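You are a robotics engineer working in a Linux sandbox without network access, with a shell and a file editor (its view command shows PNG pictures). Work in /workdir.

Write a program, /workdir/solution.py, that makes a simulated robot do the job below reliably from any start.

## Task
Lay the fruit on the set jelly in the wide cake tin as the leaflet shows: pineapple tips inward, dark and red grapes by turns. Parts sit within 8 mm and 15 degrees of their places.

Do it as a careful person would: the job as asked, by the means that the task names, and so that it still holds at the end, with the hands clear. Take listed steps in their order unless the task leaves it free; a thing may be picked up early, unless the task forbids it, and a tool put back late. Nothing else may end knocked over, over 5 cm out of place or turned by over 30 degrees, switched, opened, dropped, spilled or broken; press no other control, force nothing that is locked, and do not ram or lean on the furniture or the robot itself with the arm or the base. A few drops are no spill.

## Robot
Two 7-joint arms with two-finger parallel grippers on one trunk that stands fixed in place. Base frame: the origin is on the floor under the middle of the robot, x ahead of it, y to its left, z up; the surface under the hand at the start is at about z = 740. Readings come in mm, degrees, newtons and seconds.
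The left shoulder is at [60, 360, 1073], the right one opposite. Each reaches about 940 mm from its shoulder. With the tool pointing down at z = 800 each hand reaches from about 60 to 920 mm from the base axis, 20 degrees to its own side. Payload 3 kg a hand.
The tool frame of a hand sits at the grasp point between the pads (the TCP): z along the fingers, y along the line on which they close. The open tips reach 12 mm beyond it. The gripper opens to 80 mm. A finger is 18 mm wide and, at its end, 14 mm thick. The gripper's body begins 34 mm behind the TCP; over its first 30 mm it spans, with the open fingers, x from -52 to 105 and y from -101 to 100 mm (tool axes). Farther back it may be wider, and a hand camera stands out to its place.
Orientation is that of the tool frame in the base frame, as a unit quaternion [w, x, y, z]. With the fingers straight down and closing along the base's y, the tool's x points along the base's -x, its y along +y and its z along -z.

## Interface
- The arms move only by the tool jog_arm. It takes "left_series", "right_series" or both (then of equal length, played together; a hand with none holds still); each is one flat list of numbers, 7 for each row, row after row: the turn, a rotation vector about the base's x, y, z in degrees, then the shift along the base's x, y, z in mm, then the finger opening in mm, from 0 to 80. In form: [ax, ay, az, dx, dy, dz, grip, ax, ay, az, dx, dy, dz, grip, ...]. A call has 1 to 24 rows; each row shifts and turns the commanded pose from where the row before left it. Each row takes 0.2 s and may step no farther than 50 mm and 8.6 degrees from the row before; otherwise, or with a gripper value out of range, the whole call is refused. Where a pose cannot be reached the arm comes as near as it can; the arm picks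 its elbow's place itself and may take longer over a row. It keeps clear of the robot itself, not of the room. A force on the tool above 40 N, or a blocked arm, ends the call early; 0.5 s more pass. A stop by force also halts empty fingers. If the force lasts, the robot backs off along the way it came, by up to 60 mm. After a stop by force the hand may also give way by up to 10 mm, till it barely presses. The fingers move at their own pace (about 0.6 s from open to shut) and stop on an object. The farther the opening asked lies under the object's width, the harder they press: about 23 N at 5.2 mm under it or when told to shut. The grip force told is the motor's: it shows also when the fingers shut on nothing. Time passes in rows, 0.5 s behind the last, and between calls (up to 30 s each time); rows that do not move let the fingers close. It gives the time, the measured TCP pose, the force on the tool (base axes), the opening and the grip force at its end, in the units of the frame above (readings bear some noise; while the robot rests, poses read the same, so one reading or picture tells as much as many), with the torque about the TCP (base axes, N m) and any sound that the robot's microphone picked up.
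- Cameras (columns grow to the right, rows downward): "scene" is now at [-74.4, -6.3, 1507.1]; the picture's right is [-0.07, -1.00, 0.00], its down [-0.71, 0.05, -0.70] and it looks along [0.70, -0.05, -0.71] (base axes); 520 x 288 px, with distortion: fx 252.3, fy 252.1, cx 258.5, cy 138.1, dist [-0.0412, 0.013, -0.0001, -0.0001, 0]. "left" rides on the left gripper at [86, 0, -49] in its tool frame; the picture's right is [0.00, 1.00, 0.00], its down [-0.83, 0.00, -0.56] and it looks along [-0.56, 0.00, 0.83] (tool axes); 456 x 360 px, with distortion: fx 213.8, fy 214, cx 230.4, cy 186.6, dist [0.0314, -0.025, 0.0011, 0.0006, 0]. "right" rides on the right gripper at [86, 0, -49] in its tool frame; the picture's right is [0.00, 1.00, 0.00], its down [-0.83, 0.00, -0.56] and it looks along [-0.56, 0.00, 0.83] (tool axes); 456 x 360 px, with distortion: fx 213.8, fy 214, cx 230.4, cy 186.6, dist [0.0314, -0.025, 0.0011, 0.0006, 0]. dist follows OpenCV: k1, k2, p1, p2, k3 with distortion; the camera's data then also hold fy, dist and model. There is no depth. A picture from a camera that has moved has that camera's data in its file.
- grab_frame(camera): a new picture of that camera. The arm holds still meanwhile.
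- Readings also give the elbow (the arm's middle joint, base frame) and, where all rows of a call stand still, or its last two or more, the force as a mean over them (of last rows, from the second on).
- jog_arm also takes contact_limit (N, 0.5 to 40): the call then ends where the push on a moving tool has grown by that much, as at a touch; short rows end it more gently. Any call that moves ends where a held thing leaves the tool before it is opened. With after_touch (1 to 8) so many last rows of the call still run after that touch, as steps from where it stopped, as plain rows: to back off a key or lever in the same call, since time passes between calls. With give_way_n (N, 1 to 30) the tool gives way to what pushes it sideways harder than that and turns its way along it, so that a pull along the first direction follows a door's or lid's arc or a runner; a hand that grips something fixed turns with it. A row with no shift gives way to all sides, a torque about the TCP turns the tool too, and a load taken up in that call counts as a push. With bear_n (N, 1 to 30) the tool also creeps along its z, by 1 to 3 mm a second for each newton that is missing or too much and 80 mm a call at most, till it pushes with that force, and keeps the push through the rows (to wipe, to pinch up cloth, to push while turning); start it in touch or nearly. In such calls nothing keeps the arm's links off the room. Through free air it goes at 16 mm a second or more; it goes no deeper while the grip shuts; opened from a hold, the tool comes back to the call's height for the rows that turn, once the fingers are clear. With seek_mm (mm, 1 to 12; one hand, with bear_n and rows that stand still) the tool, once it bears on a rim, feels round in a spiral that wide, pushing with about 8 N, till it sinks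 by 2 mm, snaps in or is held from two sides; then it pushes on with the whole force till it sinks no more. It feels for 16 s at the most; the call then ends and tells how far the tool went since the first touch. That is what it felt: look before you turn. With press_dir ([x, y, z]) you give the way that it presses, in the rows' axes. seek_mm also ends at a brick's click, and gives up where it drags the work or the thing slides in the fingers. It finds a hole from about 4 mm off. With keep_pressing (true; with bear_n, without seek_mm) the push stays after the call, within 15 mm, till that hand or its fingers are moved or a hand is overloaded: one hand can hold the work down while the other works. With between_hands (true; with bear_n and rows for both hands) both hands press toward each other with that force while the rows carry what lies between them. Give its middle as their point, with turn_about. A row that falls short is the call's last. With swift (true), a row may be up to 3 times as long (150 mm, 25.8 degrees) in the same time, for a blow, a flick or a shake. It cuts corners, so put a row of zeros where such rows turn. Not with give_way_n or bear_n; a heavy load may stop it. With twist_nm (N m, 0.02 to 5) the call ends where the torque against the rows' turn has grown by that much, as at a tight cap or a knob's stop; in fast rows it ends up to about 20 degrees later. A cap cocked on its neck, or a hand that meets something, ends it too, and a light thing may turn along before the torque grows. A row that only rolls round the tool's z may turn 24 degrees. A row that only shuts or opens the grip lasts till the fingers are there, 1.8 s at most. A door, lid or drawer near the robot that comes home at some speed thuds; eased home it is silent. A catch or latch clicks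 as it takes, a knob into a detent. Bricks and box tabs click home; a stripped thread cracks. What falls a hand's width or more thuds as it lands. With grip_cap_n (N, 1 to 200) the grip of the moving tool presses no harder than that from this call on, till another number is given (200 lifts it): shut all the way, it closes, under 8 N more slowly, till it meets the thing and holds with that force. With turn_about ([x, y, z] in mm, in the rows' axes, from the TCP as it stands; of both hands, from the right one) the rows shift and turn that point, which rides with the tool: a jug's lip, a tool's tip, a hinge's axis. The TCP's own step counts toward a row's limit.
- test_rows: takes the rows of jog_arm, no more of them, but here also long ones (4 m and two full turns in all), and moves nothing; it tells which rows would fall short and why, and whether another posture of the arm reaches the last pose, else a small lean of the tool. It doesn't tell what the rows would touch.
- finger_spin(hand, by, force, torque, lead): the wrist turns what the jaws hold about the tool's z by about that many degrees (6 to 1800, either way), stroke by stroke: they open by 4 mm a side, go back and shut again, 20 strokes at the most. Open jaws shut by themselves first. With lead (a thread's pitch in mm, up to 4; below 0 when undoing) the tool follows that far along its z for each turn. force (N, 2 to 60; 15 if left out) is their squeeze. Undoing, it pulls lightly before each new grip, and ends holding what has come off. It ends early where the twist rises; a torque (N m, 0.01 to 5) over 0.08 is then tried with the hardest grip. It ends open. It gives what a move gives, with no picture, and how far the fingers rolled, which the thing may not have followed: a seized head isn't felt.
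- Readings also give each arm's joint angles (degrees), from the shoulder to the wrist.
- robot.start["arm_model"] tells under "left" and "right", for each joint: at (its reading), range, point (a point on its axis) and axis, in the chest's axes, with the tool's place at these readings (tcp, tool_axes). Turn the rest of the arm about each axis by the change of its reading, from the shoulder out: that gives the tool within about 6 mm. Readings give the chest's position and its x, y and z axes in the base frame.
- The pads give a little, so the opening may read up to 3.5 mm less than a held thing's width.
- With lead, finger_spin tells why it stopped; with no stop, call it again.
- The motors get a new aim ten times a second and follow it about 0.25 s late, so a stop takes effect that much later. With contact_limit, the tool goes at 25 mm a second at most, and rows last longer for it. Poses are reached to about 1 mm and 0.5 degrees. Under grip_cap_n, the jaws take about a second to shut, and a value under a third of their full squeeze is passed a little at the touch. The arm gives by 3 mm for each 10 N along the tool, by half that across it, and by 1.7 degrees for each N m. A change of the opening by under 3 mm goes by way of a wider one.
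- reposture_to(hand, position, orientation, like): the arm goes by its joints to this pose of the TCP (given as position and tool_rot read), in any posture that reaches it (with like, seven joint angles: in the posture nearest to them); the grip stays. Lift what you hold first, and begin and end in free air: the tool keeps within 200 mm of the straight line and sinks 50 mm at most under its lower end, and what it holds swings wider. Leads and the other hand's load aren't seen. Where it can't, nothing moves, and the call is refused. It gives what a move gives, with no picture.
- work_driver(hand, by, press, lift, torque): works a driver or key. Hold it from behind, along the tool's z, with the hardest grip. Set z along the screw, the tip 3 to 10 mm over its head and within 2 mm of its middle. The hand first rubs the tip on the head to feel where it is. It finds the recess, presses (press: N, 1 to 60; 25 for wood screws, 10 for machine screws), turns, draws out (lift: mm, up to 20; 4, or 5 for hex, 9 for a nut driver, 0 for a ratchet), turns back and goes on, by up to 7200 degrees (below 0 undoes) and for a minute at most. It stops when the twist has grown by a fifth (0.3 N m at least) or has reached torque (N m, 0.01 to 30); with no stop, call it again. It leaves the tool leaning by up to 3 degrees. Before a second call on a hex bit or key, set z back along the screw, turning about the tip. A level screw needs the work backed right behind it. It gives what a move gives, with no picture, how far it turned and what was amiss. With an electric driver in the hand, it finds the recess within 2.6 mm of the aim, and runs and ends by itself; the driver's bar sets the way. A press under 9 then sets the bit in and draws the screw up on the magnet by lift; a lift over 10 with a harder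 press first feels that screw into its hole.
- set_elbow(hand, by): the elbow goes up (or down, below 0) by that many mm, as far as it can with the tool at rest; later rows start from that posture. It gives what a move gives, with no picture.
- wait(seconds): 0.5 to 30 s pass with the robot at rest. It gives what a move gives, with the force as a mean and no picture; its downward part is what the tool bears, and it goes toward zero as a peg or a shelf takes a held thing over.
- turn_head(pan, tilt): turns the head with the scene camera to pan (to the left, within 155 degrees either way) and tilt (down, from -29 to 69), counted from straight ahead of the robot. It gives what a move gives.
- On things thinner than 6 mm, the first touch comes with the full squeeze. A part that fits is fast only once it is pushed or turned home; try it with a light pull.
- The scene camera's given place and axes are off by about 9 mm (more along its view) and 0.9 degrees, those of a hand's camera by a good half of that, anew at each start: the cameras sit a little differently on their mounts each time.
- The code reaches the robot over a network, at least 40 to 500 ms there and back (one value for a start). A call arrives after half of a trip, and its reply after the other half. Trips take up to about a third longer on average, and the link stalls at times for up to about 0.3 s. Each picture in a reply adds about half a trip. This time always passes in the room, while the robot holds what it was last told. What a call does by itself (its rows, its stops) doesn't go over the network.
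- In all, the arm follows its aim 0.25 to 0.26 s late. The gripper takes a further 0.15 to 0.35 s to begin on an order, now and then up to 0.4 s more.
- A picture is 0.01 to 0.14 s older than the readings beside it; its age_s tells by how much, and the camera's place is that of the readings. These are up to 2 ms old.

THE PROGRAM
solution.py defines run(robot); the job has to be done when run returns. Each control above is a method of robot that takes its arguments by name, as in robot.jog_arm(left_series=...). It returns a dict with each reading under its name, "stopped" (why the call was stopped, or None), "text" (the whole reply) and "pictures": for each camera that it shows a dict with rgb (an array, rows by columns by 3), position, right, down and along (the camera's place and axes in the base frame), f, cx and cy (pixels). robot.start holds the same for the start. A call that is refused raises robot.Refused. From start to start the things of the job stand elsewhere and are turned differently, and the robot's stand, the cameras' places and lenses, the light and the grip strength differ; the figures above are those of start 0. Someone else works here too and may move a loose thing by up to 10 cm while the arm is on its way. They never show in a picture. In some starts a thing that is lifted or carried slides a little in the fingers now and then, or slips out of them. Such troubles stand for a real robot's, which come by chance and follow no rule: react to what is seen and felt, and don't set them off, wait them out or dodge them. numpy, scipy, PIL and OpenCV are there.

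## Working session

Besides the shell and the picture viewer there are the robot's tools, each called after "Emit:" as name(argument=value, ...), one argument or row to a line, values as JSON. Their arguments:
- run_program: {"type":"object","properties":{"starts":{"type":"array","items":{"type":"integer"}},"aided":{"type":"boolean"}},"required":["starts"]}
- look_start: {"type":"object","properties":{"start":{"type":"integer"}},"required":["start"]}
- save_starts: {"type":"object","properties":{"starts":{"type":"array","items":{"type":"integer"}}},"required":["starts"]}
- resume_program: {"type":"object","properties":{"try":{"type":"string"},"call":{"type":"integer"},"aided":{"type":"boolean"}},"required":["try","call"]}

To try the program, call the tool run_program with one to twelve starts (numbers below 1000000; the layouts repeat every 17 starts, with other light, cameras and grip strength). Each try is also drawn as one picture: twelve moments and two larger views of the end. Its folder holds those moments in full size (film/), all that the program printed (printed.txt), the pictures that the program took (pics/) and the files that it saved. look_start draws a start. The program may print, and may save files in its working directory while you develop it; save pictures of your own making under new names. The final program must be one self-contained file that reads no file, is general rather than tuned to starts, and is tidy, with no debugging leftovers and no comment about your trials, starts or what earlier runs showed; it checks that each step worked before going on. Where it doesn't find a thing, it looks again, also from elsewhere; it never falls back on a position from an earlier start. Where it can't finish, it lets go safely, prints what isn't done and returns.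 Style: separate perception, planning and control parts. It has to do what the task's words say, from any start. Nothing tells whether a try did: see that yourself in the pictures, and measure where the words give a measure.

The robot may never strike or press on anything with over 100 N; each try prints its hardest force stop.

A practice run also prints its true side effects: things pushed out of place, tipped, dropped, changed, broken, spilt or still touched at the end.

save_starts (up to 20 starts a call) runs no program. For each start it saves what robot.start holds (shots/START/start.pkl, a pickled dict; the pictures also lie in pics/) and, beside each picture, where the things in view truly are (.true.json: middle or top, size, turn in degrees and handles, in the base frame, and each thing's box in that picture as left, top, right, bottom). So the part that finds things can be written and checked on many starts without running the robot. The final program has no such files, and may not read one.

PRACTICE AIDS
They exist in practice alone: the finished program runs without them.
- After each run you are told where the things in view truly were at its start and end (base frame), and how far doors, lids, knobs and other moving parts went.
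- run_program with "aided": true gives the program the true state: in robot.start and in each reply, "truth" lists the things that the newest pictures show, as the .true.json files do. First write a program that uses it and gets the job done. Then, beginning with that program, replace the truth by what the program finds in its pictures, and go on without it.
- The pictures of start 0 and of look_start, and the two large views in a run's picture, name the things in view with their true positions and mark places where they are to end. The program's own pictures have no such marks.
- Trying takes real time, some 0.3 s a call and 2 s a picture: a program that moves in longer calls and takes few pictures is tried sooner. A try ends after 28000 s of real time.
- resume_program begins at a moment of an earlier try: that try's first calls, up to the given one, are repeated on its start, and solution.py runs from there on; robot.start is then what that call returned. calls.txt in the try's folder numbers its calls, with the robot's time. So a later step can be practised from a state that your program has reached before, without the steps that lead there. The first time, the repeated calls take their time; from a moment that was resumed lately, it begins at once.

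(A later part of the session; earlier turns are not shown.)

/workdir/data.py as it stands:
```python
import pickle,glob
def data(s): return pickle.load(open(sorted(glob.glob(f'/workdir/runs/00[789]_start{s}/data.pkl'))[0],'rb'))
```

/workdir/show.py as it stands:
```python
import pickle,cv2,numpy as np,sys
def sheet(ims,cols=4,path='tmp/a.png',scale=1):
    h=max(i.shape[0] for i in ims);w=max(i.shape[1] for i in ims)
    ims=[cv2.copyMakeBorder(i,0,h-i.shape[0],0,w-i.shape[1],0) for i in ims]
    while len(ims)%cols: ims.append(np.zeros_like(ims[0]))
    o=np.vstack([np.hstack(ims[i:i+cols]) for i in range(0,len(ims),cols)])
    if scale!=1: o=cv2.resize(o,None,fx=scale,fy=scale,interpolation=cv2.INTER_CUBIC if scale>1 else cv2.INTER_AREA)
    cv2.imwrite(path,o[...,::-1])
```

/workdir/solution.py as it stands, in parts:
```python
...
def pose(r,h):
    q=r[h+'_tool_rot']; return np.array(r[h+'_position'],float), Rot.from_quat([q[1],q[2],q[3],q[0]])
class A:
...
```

View /workdir/tmp/a.png

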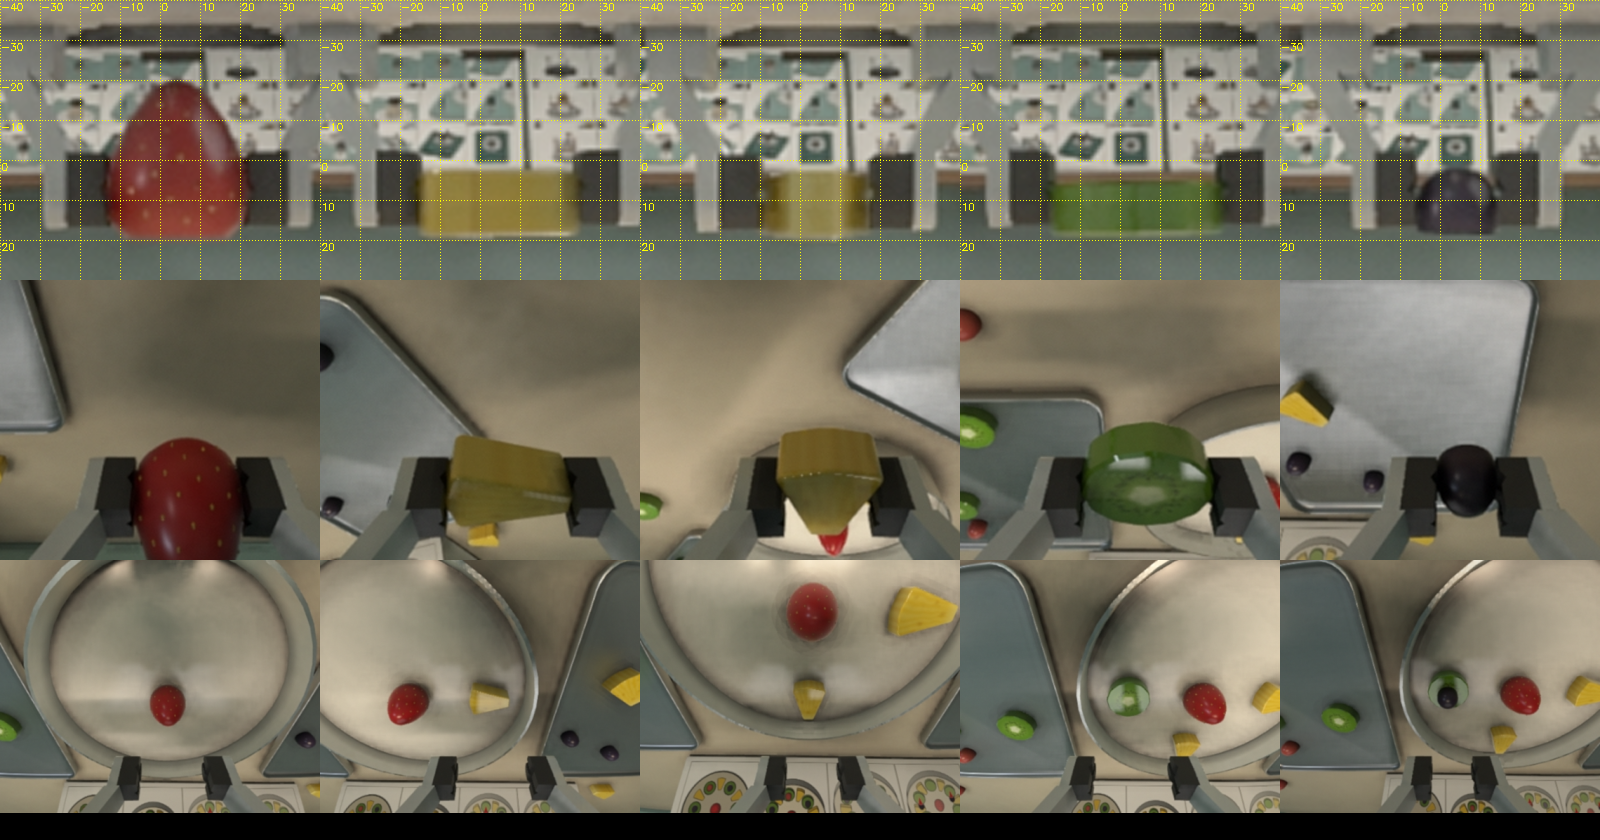

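```bash
cd /workdir
mkdir -p src; cat > build.sh <<'E'
#!/bin/sh
cd /workdir; cat src/[a-e]_*.py > solution.py
if [ "$1" = debug ]; then cat src/z_debug.py >> solution.py; fi
python3 -m py_compile solution.py
E
chmod +x build.sh
cat > src/a_const.py <<'E'
"""Lay the fruit on the set jelly in the cake tin, as the leaflet shows.

The file has four parts: perception (pictures to places), planning (reach,
clearance, grips and routes), control (arm moves) and the job that ties them
together.  Lengths are in mm and angles in degrees, in the robot's base frame.
"""
from dataclasses import dataclass, field, replace
from itertools import product

import cv2
import numpy as np
from scipy.optimize import least_squares, linear_sum_assignment
from scipy.spatial.transform import Rotation

# =============================================================================
# The things of the job
# =============================================================================

X_AXIS, Y_AXIS, Z_AXIS = np.eye(3)


def turn(axis, degrees):
    """The matrix that turns about an axis."""
    return Rotation.from_rotvec(np.radians(degrees) * np.asarray(axis, float)).as_matrix()


def heading(degrees):
    """The level unit vector (or vectors) with that bearing from the x axis."""
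    angle = np.radians(degrees)
    return np.stack([np.cos(angle), np.sin(angle)], axis=-1)


def bearing(vector):
    return np.degrees(np.arctan2(vector[..., 1], vector[..., 0]))


def wrap(degrees):
    return (degrees + 180.0) % 360.0 - 180.0


def apart(first, second):
    """The level distance between two points."""
    return float(np.linalg.norm(np.asarray(first)[:2] - np.asarray(second)[:2]))


def lathe(profile):
    """Points on a round body, given as (height, radius) pairs."""
    ring = heading(np.arange(0, 360, 15))
    return np.vstack([np.c_[ring * radius, np.full(len(ring), z)] for z, radius in profile])


def prism(outline, height):
    return np.array([(x, y, z) for z in (0.0, height) for x, y in outline])


@dataclass(frozen=True, eq=False)
class Kind:
    """A kind of fruit: a convex body that stands on z = 0, centred on its z axis."""
    name: str
    colour: str
    points: np.ndarray
    is_round: bool = True

    @property
    def height(self):
        return self.points[:, 2].max()

    @property
    def radius(self):
        return np.linalg.norm(self.points[:, :2], axis=1).max()


# A wedge has its tip towards its own -x.
WEDGE_OUTLINE = np.array([(-19, -4.8), (15.5, -14.5), (18.1, -7.5), (19, 0),
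                          (18.1, 7.5), (15.5, 14.5), (-19, 4.8)])
GRAPE_PROFILE = [(0, 9.6), (3, 10.4), (6, 10.5), (9, 9.8), (12, 8), (14.5, 5), (16, 1)]
STRAWBERRY = Kind("strawberry", "red", lathe([(0, 15.3), (4, 17.3), (9, 18), (14, 17.3), (20, 15.3),
                                              (26, 12), (32, 8), (36, 4.5), (38, 1.5)]))
PINEAPPLE = Kind("pineapple wedge", "yellow", prism(WEDGE_OUTLINE, 15.0), is_round=False)
KIWI = Kind("kiwi round", "green", lathe([(0, 20.7), (12, 20.7)]))
DARK_GRAPE = Kind("dark grape half", "dark", lathe(GRAPE_PROFILE))
RED_GRAPE = Kind("red grape half", "red", lathe(GRAPE_PROFILE))

# The leaflet's steps in their order: the fruit, its distance from the tin's
# middle, and its bearings counted from the right of the view "from above".
LEAFLET_STEPS = [
    (STRAWBERRY, 0.0, (0,)),
    (PINEAPPLE, 75.0, (30, 90, 150, 210, 270, 330)),
    (KIWI, 72.0, (0, 60, 120, 180, 240, 300)),
    (DARK_GRAPE, 72.0, (0, 120, 240)),
    (RED_GRAPE, 72.0, (60, 180, 300)),
]
KINDS = [kind for kind, _, _ in LEAFLET_STEPS]
GRAPES = (DARK_GRAPE, RED_GRAPE)          # they lie on the kiwi rounds
ALLOWED_SHIFT, ALLOWED_TURN = 8.0, 15.0

NOMINAL_TABLE = 740.0
TIN_OUTER, TIN_INNER, TIN_HEIGHT, JELLY_HEIGHT = 118.0, 114.0, 38.0, 16.0
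TRAY_HALF = np.array([140.0, 115.0])
TRAY_CORNER, TRAY_RIM_WIDTH, TRAY_HEIGHT, TRAY_FLOOR = 20.0, 7.0, 11.0, 4.0
LEAFLET_HALF = np.array([96.5, 210.0])    # it stands like a tent, its ridge along its own y
LEAFLET_HEIGHT = 265.0

FINGER_TIP, FINGER_HALF_WIDTH, PAD_THICKNESS, FULL_OPENING = 12.5, 9.0, 14.5, 80.0


@dataclass(eq=False)
class Fruit:
    """A piece of fruit: the middle of its body, its axes, and how well a picture bore them out."""
    kind: Kind
    middle: np.ndarray
    axes: np.ndarray = field(default_factory=lambda: np.eye(3))
    support: float = 0.0

    @property
    def yaw(self):
        return float(bearing(self.axes[:, 0]))

    @property
    def points(self):
        return (self.kind.points - Z_AXIS * self.kind.height / 2) @ self.axes.T + self.middle

    @property
    def foot(self):
        return self.points[:, 2].min()

    @property
    def top(self):
        return self.points[:, 2].max()


@dataclass
class Footing:
    """Where a tray or the leaflet stands on the table."""
    middle: np.ndarray
    yaw: float

    def local(self, points):
        return (np.asarray(points)[..., :2] - self.middle) @ turn(Z_AXIS, self.yaw)[:2, :2]


E
cat > src/b_percept.py <<'E'
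# =============================================================================
# Perception
# =============================================================================

COLOUR_THRESHOLD = {"green": 0.13, "yellow": 0.2, "red": 0.25, "dark": 0.3}
HIDING_COLOURS = {"green": ("yellow", "red", "dark"), "yellow": ("green", "red", "dark"),
                  "red": (), "dark": ()}


@dataclass
class Camera:
    """What has been learnt of a hand camera: its mounting error and the table's colour in it."""
    shift: np.ndarray = field(default_factory=lambda: np.zeros(3))
    twist: np.ndarray = field(default_factory=lambda: np.zeros(3))
    table_colour: np.ndarray = None
    calibrated: bool = False


class View:
    """A picture of a hand camera, with the pose and opening of that hand."""

    def __init__(self, picture, camera, tool_position, tool_axes, opening):
        self.camera, self.opening = camera, opening
        self.tool_position, self.tool_axes = tool_position, tool_axes
        self.log_rgb = np.log(cv2.GaussianBlur(picture["rgb"].astype(np.float32), (0, 0), 0.7) + 6)
        self.size = self.log_rgb.shape[:2]
        self.told_position = np.array(picture["position"], float)
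        self.told_axes = np.array([picture[name] for name in ("right", "down", "along")], float)
        self.focal = np.array([picture["f"], picture.get("fy", picture["f"])])
        self.centre = np.array([picture["cx"], picture["cy"]])
        self.distortion = np.array(picture.get("dist", np.zeros(5)), float)
        self.remount()

    def remount(self):
        """Take over the camera's present calibration."""
        self.position = self.told_position + self.camera.shift @ self.told_axes
        self.axes = Rotation.from_rotvec(self.camera.twist, degrees=True).as_matrix() @ self.told_axes
        self._colours = self._clear = self._edges = None

    def project(self, points):
        """Pixels of points; those behind the camera land far outside the picture."""
        local = (points - self.position) @ self.axes.T
        flat = local[..., :2] / np.maximum(local[..., 2:], 1.0)
        x, y = np.clip(flat[..., 0], -1.5, 1.5), np.clip(flat[..., 1], -1.5, 1.5)
        k1, k2, p1, p2, k3 = self.distortion
        r2 = np.minimum(x * x + y * y, 2.3)
        flat = flat * (1 + r2 * (k1 + r2 * (k2 + r2 * k3)))[..., None]
        flat += np.stack([2 * p1 * x * y + p2 * (r2 + 2 * x * x),
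                          p1 * (r2 + 2 * y * y) + 2 * p2 * x * y], axis=-1)
        return np.where(local[..., 2:] > 1.0, flat * self.focal + self.centre, -9999.0)

    def on_level(self, pixels, z):
        """The points at height z that these pixels show."""
        matrix = np.array([[self.focal[0], 0, self.centre[0]], [0, self.focal[1], self.centre[1]], [0, 0, 1]])
        flat = cv2.undistortPoints(np.array(pixels, float).reshape(-1, 1, 2), matrix, self.distortion)[:, 0]
        rays = np.c_[flat, np.ones(len(flat))] @ self.axes
        return self.position + rays * ((z - self.position[2]) / np.minimum(rays[:, 2:], -1e-3))

    def pixels_per_mm(self, point):
        return self.focal[0] / max((point - self.position) @ self.axes[2], 1.0)

    def hull_mask(self, points, grow=0):
        """The pixels that a convex body covers."""
        mask = np.zeros(self.size, np.uint8)
        hull = cv2.convexHull(np.clip(self.project(points), -2000, 2000).round().astype(np.int32))
        cv2.fillConvexPoly(mask, hull, 1)
        if grow:
            cv2.polylines(mask, [hull], True, 1, 2 * grow + 1)
        return mask > 0

    @property
    def clear(self):
        """1 where the picture shows the room, 0 where the own hand is in the way."""
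        if self._clear is None:
            hidden = np.zeros(self.size, bool)
            for part in hand_parts_in_view(self.opening):
                hidden |= self.hull_mask(part @ self.tool_axes.T + self.tool_position,
                                         2 if self.camera.calibrated else 18)
            hidden[[0, -1], :] = hidden[:, [0, -1]] = True
            self._clear = (~hidden).astype(np.float32)
        return self._clear

    @property
    def colours(self):
        """How strongly each pixel has each fruit's colour; table, trays and tin give about 0."""
        if self._colours is None:
            red, green, blue = np.moveaxis(self.log_rgb - self.camera.table_colour, 2, 0)
            warm, rich, bright = red - green, (red + green) / 2 - blue, (red + green + blue) / 3
            purple = cv2.GaussianBlur(np.minimum(warm - 0.6 * rich, 0.1 - rich), (0, 0), 0.7)
            strengths = {
                "green": np.minimum(0.6 * rich - warm, -2.2 * warm - 0.22 * rich),
                "yellow": np.minimum.reduce([rich, 4 * warm + 0.7 * rich + 0.1, 1.6 * rich - 3 * warm + 0.1]),
                "red": np.minimum(warm, 1.4 * warm - 0.8 * rich),
                "dark": np.minimum((purple - 0.04) / 0.2, (-bright - 0.35) / 0.8),
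            }
            self._colours = {name: np.clip(value, 0, 1.2).astype(np.float32)
                             for name, value in strengths.items()}
        return self._colours

    def shows(self, points):
        """The share of these points that lie in the clear part of the picture."""
        return float(sample(self.clear, self.project(points)[None]).mean())


def sample(image, pixels):
    """The image's values at a grid of pixels; 0 outside it."""
    return cv2.remap(image, np.clip(pixels, -9999, 9999).astype(np.float32), None, cv2.INTER_LINEAR)


def box_corners(xs, ys, zs):
    return np.array(list(product(xs, ys, zs)), float)


def hand_parts_in_view(opening):
    """The convex parts of a hand that its own camera sees, in the tool frame."""
    parts = [box_corners((-20, 20), (-101, 101), (-34, -60))]
    for side in (-1, 1):
        def slab(half_width, inner, outer, z):
            return box_corners((-half_width, half_width), side * (opening / 2 + np.array([inner, outer])), (z,))
        pad_root = slab(FINGER_HALF_WIDTH, 0, PAD_THICKNESS, -6)
        parts.append(np.vstack([slab(FINGER_HALF_WIDTH, 0, PAD_THICKNESS, FINGER_TIP), pad_root]))
        parts.append(np.vstack([slab(FINGER_HALF_WIDTH, 6, PAD_THICKNESS, -5),
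                                slab(10.5, 9, 26, -22), slab(10.5, 0, 26, -36)]))
    return parts


def measure_table_colour(views):
    """The commonest colour in the middle of pictures taken from high over the table."""
    pixels = np.vstack([view.log_rgb[view.size[0] // 6:view.size[0] * 3 // 5:3, ::3].reshape(-1, 3)
                        for view in views])
    tint = pixels - pixels.mean(axis=1, keepdims=True)
    usual = np.median(tint, axis=0)
    for width in (0.1, 0.06, 0.04):
        alike = np.linalg.norm(tint - usual, axis=1) < width
        if alike.any():
            usual = np.median(tint[alike], axis=0)
    return (usual + np.median(pixels.mean(axis=1))).astype(np.float32)


# ---- Fruit ------------------------------------------------------------------

def silhouette(view, fruit, count=48):
    """Evenly spread points of the fruit's outline: in space, in the picture, and their normals."""
    points = fruit.points
    pixels = view.project(points)
    ring = cv2.convexHull(pixels.astype(np.float32), returnPoints=False)[:, 0]
    ring = np.r_[ring, ring[0]]
    sides = np.diff(pixels[ring], axis=0)
    lengths = np.linalg.norm(sides, axis=1) + 1e-9
    along = np.r_[0, np.cumsum(lengths)]
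    stations = (np.arange(count) + 0.5) / count * along[-1]
    side = np.searchsorted(along, stations) - 1
    share = ((stations - along[side]) / lengths[side])[:, None]
    spots = points[ring[side]] * (1 - share) + points[ring[side + 1]] * share
    normals = np.c_[sides[side, 1], -sides[side, 0]] / lengths[side, None]
    return spots, view.project(spots), normals


def find_edges(view, colour, pixels, normals, window):
    """How far along each normal the colour ends; also whether it does, and whether that is in sight."""
    steps = np.arange(-window - 2, window + 2.01, 0.5)
    grid = pixels[:, None] + normals[:, None] * steps[None, :, None]
    profile = sample(view.colours[colour], grid)
    in_sight = sample(view.clear, grid) > 0.99
    for other in HIDING_COLOURS[colour]:
        in_sight &= sample(view.colours[other], grid) < 2.2 * COLOUR_THRESHOLD[other]
    inside, outside = profile[:, :-8], profile[:, 8:]
    in_sight = in_sight[:, :-8] & in_sight[:, 4:-4] & in_sight[:, 8:]
    fall, steps = profile[:, 3:-5] - profile[:, 5:-3], steps[4:-4]
    is_edge = in_sight & (inside > COLOUR_THRESHOLD[colour] * 0.8) & (outside < 0.5 * inside)
    merit = np.where(is_edge, fall * np.exp(-0.5 * (steps / window) ** 2), 0)
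    rows, best = np.arange(len(pixels)), merit.argmax(axis=1).clip(1, len(steps) - 2)
    before, peak, after = (fall[rows, best + shift] for shift in (-1, 0, 1))
    offsets = steps[best] + 0.5 * np.clip((after - before) / np.maximum(2 * (2 * peak - before - after), 1e-6), -1, 1)
    return offsets, merit[rows, best] > 0.01, in_sight[:, len(steps) // 2]


def fit_fruit(views, fruit, shifts, turns=(), search=6.0):
    """Move a fruit till its outline lies on the edges of its colour.

    It may shift along and turn about the given axes, each with a likely size.
    """
    fruit = replace(fruit)
    likely = np.array([size for _, size in (*shifts, *turns)], float)
    moved = np.zeros(len(likely))
    for stage in (1.0, 0.7, 0.4, 0.2, 0.0, 0.0):
        slopes, gaps, visible = [], [], 0
        for view in views:
            spots, pixels, normals = silhouette(view, fruit)
            window = np.ceil(max(2.0, stage * search * view.pixels_per_mm(fruit.middle)))
            offsets, found, in_sight = find_edges(view, fruit.kind.colour, pixels, normals, min(window, 40))
            motions = [axis for axis, _ in shifts]
            motions += [np.cross(axis, spots - fruit.middle) * np.radians(1) for axis, _ in turns]
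            slope = [((view.project(spots + 0.1 * motion) - pixels) * normals).sum(1) * 10 for motion in motions]
            slopes.append(np.array(slope).T[found])
            gaps.append(offsets[found])
            visible += (in_sight | found).sum()
        slopes, gaps = np.vstack(slopes), np.concatenate(gaps)
        if len(gaps) < 6:
            return replace(fruit, support=0.0)
        step = np.zeros(len(likely))
        for tolerance in (window, window / 2, max(window / 4, 0.7)):
            weights = 0.25 / (1 + ((gaps - slopes @ step) / tolerance) ** 2)
            step = np.linalg.solve(slopes.T @ (slopes * weights[:, None]) + np.diag(likely ** -2.0),
                                   slopes.T @ (weights * gaps) - moved / likely ** 2)
        moved += step
        fruit.middle = fruit.middle + sum(axis * size for (axis, _), size in zip(shifts, step))
        for (axis, _), size in zip(turns, step[len(shifts):]):
            fruit.axes = turn(axis, size) @ fruit.axes
    tolerance = max(1.0, 0.8 * views[0].pixels_per_mm(fruit.middle))
    agreement = np.exp(-0.5 * ((gaps - slopes @ step) / tolerance) ** 2).sum()
    fruit.support = float(agreement / max(visible, 28 * len(views)) * filling(views, fruit))
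    return fruit


def filling(views, fruit):
    """1 if enough of the fruit's picture has its colour, less for a mere rim of it."""
    colour = fruit.kind.colour
    shares = []
    for view in views:
        body = view.hull_mask(fruit.points) & (view.clear > 0)
        shares.append((view.colours[colour][body] > COLOUR_THRESHOLD[colour]).sum() / max(body.sum(), 1))
    return min(1.0, max(shares) / 0.45)


def fit_lying(views, fruit, search=6.0, any_yaw=False):
    """Fit a fruit that lies flat at a known height."""
    shifts = [(X_AXIS, 30.0), (Y_AXIS, 30.0)]
    if fruit.kind.is_round:
        return fit_fruit(views, fruit, shifts, search=search)
    starts = range(0, 360, 40) if any_yaw else (0,)
    return max((fit_fruit(views, replace(fruit, axes=turn(Z_AXIS, start) @ fruit.axes), shifts,
                          [(Z_AXIS, 60.0)], search) for start in starts), key=lambda fit: fit.support)


def colour_patches(view, colour):
    """Masks of the connected patches of a colour."""
    mask = ((view.colours[colour] > COLOUR_THRESHOLD[colour]) & (view.clear > 0)).astype(np.uint8)
    count, labels, stats, _ = cv2.connectedComponentsWithStats(mask)
    return [labels == label for label in range(1, count) if stats[label, cv2.CC_STAT_AREA] >= 10]


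def patch_starts(view, patch):
    """Pixels from which to fit fruit to a patch: its middle, then the middles of its two ends."""
    pixels = np.argwhere(patch)[:, ::-1].astype(float)
    middle = pixels.mean(axis=0)
    lengthwise = (pixels - middle) @ np.linalg.eigh(np.cov(pixels.T))[1][:, 1]
    return [middle, pixels[lengthwise > 0].mean(axis=0), pixels[lengthwise <= 0].mean(axis=0)]


def find_fruit(view, layout, kinds=KINDS, least_support=0.45):
    """All fruit of these kinds that a picture shows lying in the layout."""
    found = []
    for colour in sorted({kind.colour for kind in kinds}):
        alike = [kind for kind in KINDS if kind.colour == colour]
        for patch in colour_patches(view, colour):
            fits = []
            for attempt, pixel in enumerate(patch_starts(view, patch)):
                for kind in alike:
                    guess = layout.fruit_seen_at(view, pixel, kind)
                    if guess is None:
                        continue
                    fullness = patch.sum() / max(view.hull_mask(guess.points).sum(), 1)
                    if (0.25 if attempt == 0 else 1.0) < fullness < 3.5:
                        fit = fit_lying([view], guess, search=0.5 * kind.radius, any_yaw=True)
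                        fits.append(layout.settle(view, fit))
            for fit in sorted(fits, key=lambda fit: -fit.support):
                if fit.support >= least_support and not any(overlap(fit, other) for other in found):
                    found.append(fit)
    return [fruit for fruit in found if fruit.kind in kinds]


def overlap(first, second):
    """Whether two sightings must be of the same piece."""
    return (first.kind.colour == second.kind.colour
            and apart(first.middle, second.middle) < 0.42 * (first.kind.radius + second.kind.radius) + 6)


def group_sightings(sightings, within):
    """Gather (view, fruit) pairs into one list for each piece of fruit, the best seen first."""
    groups = []
    for view, fruit in sorted(sightings, key=lambda s: -s[1].support * s[0].pixels_per_mm(s[1].middle)):
        near = [group for group in groups if group[0][1].kind is fruit.kind
                and apart(group[0][1].middle, fruit.middle) < within and all(view is not v for v, _ in group)]
        if near:
            min(near, key=lambda group: apart(group[0][1].middle, fruit.middle)).append((view, fruit))
        else:
            groups.append([(view, fruit)])
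    return groups


def calibrate(camera, views, layout):
    """Find the camera's mounting error from fruit seen from several sides.

    Returns the fruit's places and the error that remains, in pixels; None if too little was seen.
    """
    for within in (26.0, 10.0):
        sightings = [(view, fruit) for view in views for fruit in find_fruit(view, layout, least_support=0.65)
                     if view.shows(fruit.points) > 0.9]
        groups = [group for group in group_sightings(sightings, within) if len(group) >= 2]
        if len({id(view) for group in groups for view, _ in group}) < len(views) - 2:
            return None
        seen = [(view, index, view.project(fruit.middle))
                for index, group in enumerate(groups) for view, fruit in group]
        by_view = [(view, [index for v, index, _ in seen if v is view], [pixel for v, _, pixel in seen if v is view])
                   for view in views]
        guesses = np.array([np.mean([fruit.middle for _, fruit in group], axis=0) for group in groups])

        def misfit(values):
            camera.shift, camera.twist, places = values[:3], values[3:6], values[6:].reshape(-1, 3)
            errors = [camera.shift / 30, camera.twist / 3, (places - guesses)[:, 2] / 30]
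            for view, indices, pixels in by_view:
                view.remount()
                if indices:
                    errors.append((view.project(places[indices]) - pixels).ravel())
            return np.concatenate(errors)

        best = least_squares(misfit, np.r_[camera.shift, camera.twist, guesses.ravel()],
                             loss="soft_l1", f_scale=0.4, max_nfev=40)
        camera.calibrated = True
        errors = misfit(best.x)[6 + len(groups):]
    places = [replace(group[0][1], middle=place)
              for group, place in zip(groups, best.x[6:].reshape(-1, 3)) if len(group) >= 3]
    return places, float(np.percentile(np.abs(errors), 80))


E
cat > tlib.py <<'E'
import importlib.util,sys,glob,types
import numpy as np
from data import data
src=''.join(open(f).read() for f in sorted(glob.glob('/workdir/src/[a-e]_*.py')))
S=types.ModuleType('S'); sys.modules['S']=S; open('/workdir/tmp/built.py','w').write(src); exec(compile(src,'/workdir/tmp/built.py','exec'),S.__dict__)
from scipy.spatial.transform import Rotation
KN={'pine':S.PINEAPPLE,'kiwi':S.KIWI,'dark':S.DARK_GRAPE,'red ':S.RED_GRAPE,'hull':S.STRAWBERRY}
def mkview(p,cam):
    q=p['quat']; v=S.View(p,cam,np.array(p['tcp']),Rotation.from_quat([*q[1:],q[0]]).as_matrix(),p['width']); v.tag=p.get('tag'); v.p=p; return v
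def draw(v,fruits,gamma=0.8):
    import cv2
    im=(255*(v.p['rgb']/255.)**gamma).astype(np.uint8)
    e=cv2.morphologyEx((v.clear>0).astype(np.uint8),cv2.MORPH_GRADIENT,np.ones((2,2)))>0; im[e]=(0,120,255)
    for f in fruits:
        _,px,_=S.silhouette(v,f); cv2.polylines(im,[(px*16).astype(np.int32)],True,(255,0,255),1,cv2.LINE_AA,4)
        cv2.putText(im,f'{f.kind.name[0]}{f.support:.2f}',tuple(int(x) for x in px.min(0)),0,.35,(255,255,255))
    return im
E
cat > t_cal.py <<'E'
from tlib import *
import time,pickle
from show import sheet
class Lay:
    def __init__(s,D):
        s.tr=[np.array(t['centre'][:2]) for t in D['truth'] if t['name'].startswith('steel')]
    def floor(s,p): return 744. if any((abs(p[:2]-c)<[140,115]).all() for c in s.tr) else 740.
    def fruit_seen_at(s,v,px,kind):
        p=v.on_level(px,742+kind.height/2)[0]
        if S.apart(p,v.position)>700: return None
        return S.Fruit(kind,v.on_level(px,s.floor(p)+kind.height/2)[0])
    def settle(s,v,f): return f
out={}
for s in map(int,sys.argv[1:]):
    D=data(s); lay=Lay(D); T=[t for t in D['truth'] if t['name'][:4] in KN]
    for h in('left','right'):
        t0=time.time(); cam=S.Camera(); V=[mkview(p,cam) for p in D['log'] if p['cam']==h and p['tag'] in('survey','calib')]
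        cam.table_colour=S.measure_table_colour(V[:4])
        r=S.calibrate(cam,V,lay); out[s,h]=cam
        if r is None: print(s,h,'FAIL'); continue
        E=[]
        for f in r[0]:
            c=[t for t in T if KN[t['name'][:4]] is f.kind and S.apart(t['centre'],f.middle)<12]
            if c: E.append(f.middle-[*c[0]['centre'][:2],c[0]['foot_top_z'][0]+f.kind.height/2])
        print(s,h[0],cam.shift.round(1),cam.twist.round(2),'res %.2f'%r[1],len(r[0]),len(E),'mean',np.mean(E,0).round(1),'sd',np.std(E,0).round(1),'t%.0f'%(time.time()-t0))
        if len(sys.argv)==2 and h=='left': sheet([draw(v,S.find_fruit(v,lay,least_support=0.3)) for v in V],3)
if len(sys.argv)>10: pickle.dump({k:vars(c) for k,c in out.items()},open('tmp/cams.pkl','wb'))
E
python3 t_cal.py 3
```

```text
3 left FAIL
3 r [-1.9  1.6 -0.3] [-0.22 -0.17  0.23] res 0.18 7 7 mean [-0.5  1.1  0.3] sd [0.3 0.2 0.4] t2
```

View /workdir/tmp/a.png

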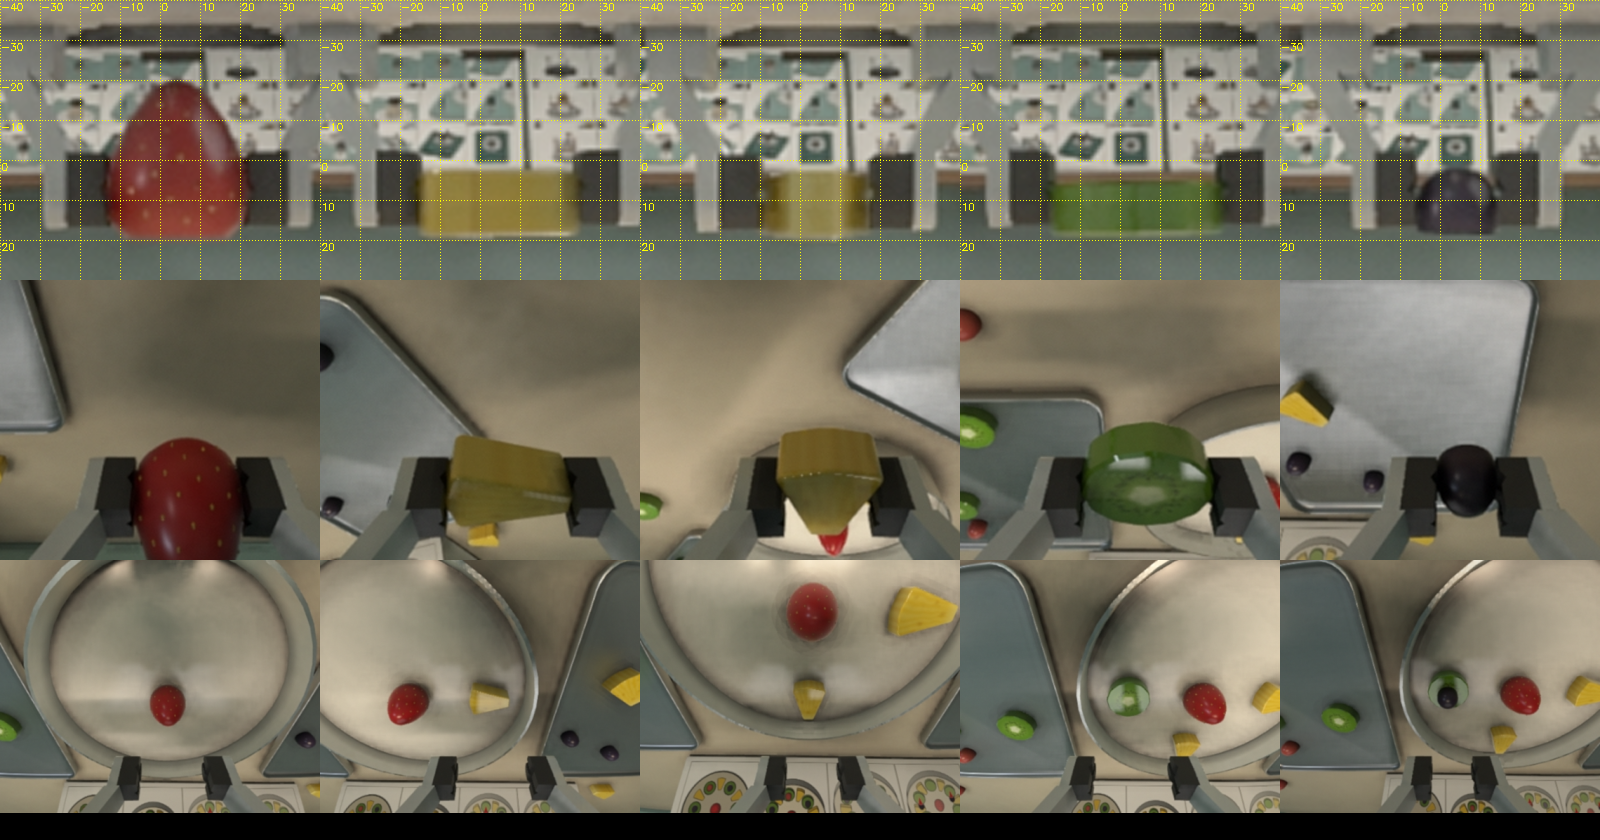

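```bash
cd /workdir; python3 - <<'E'
s=open('t_cal.py').read()
s=s.replace("        if r is None: print","        if len(sys.argv)==2 and h=='left': sheet([draw(v,S.find_fruit(v,lay,least_support=0.3)) for v in V],3)\n        if r is None: print")
s=s.replace("\n        if len(sys.argv)==2 and h=='left': sheet([draw(v,S.find_fruit(v,lay,least_support=0.3)) for v in V],3)\nif len","\nif len")
open('t_cal.py','w').write(s)
E
python3 t_cal.py 3
```

```text
3 left FAIL
3 r [-1.9  1.6 -0.3] [-0.22 -0.17  0.23] res 0.18 7 7 mean [-0.5  1.1  0.3] sd [0.3 0.2 0.4] t2
```

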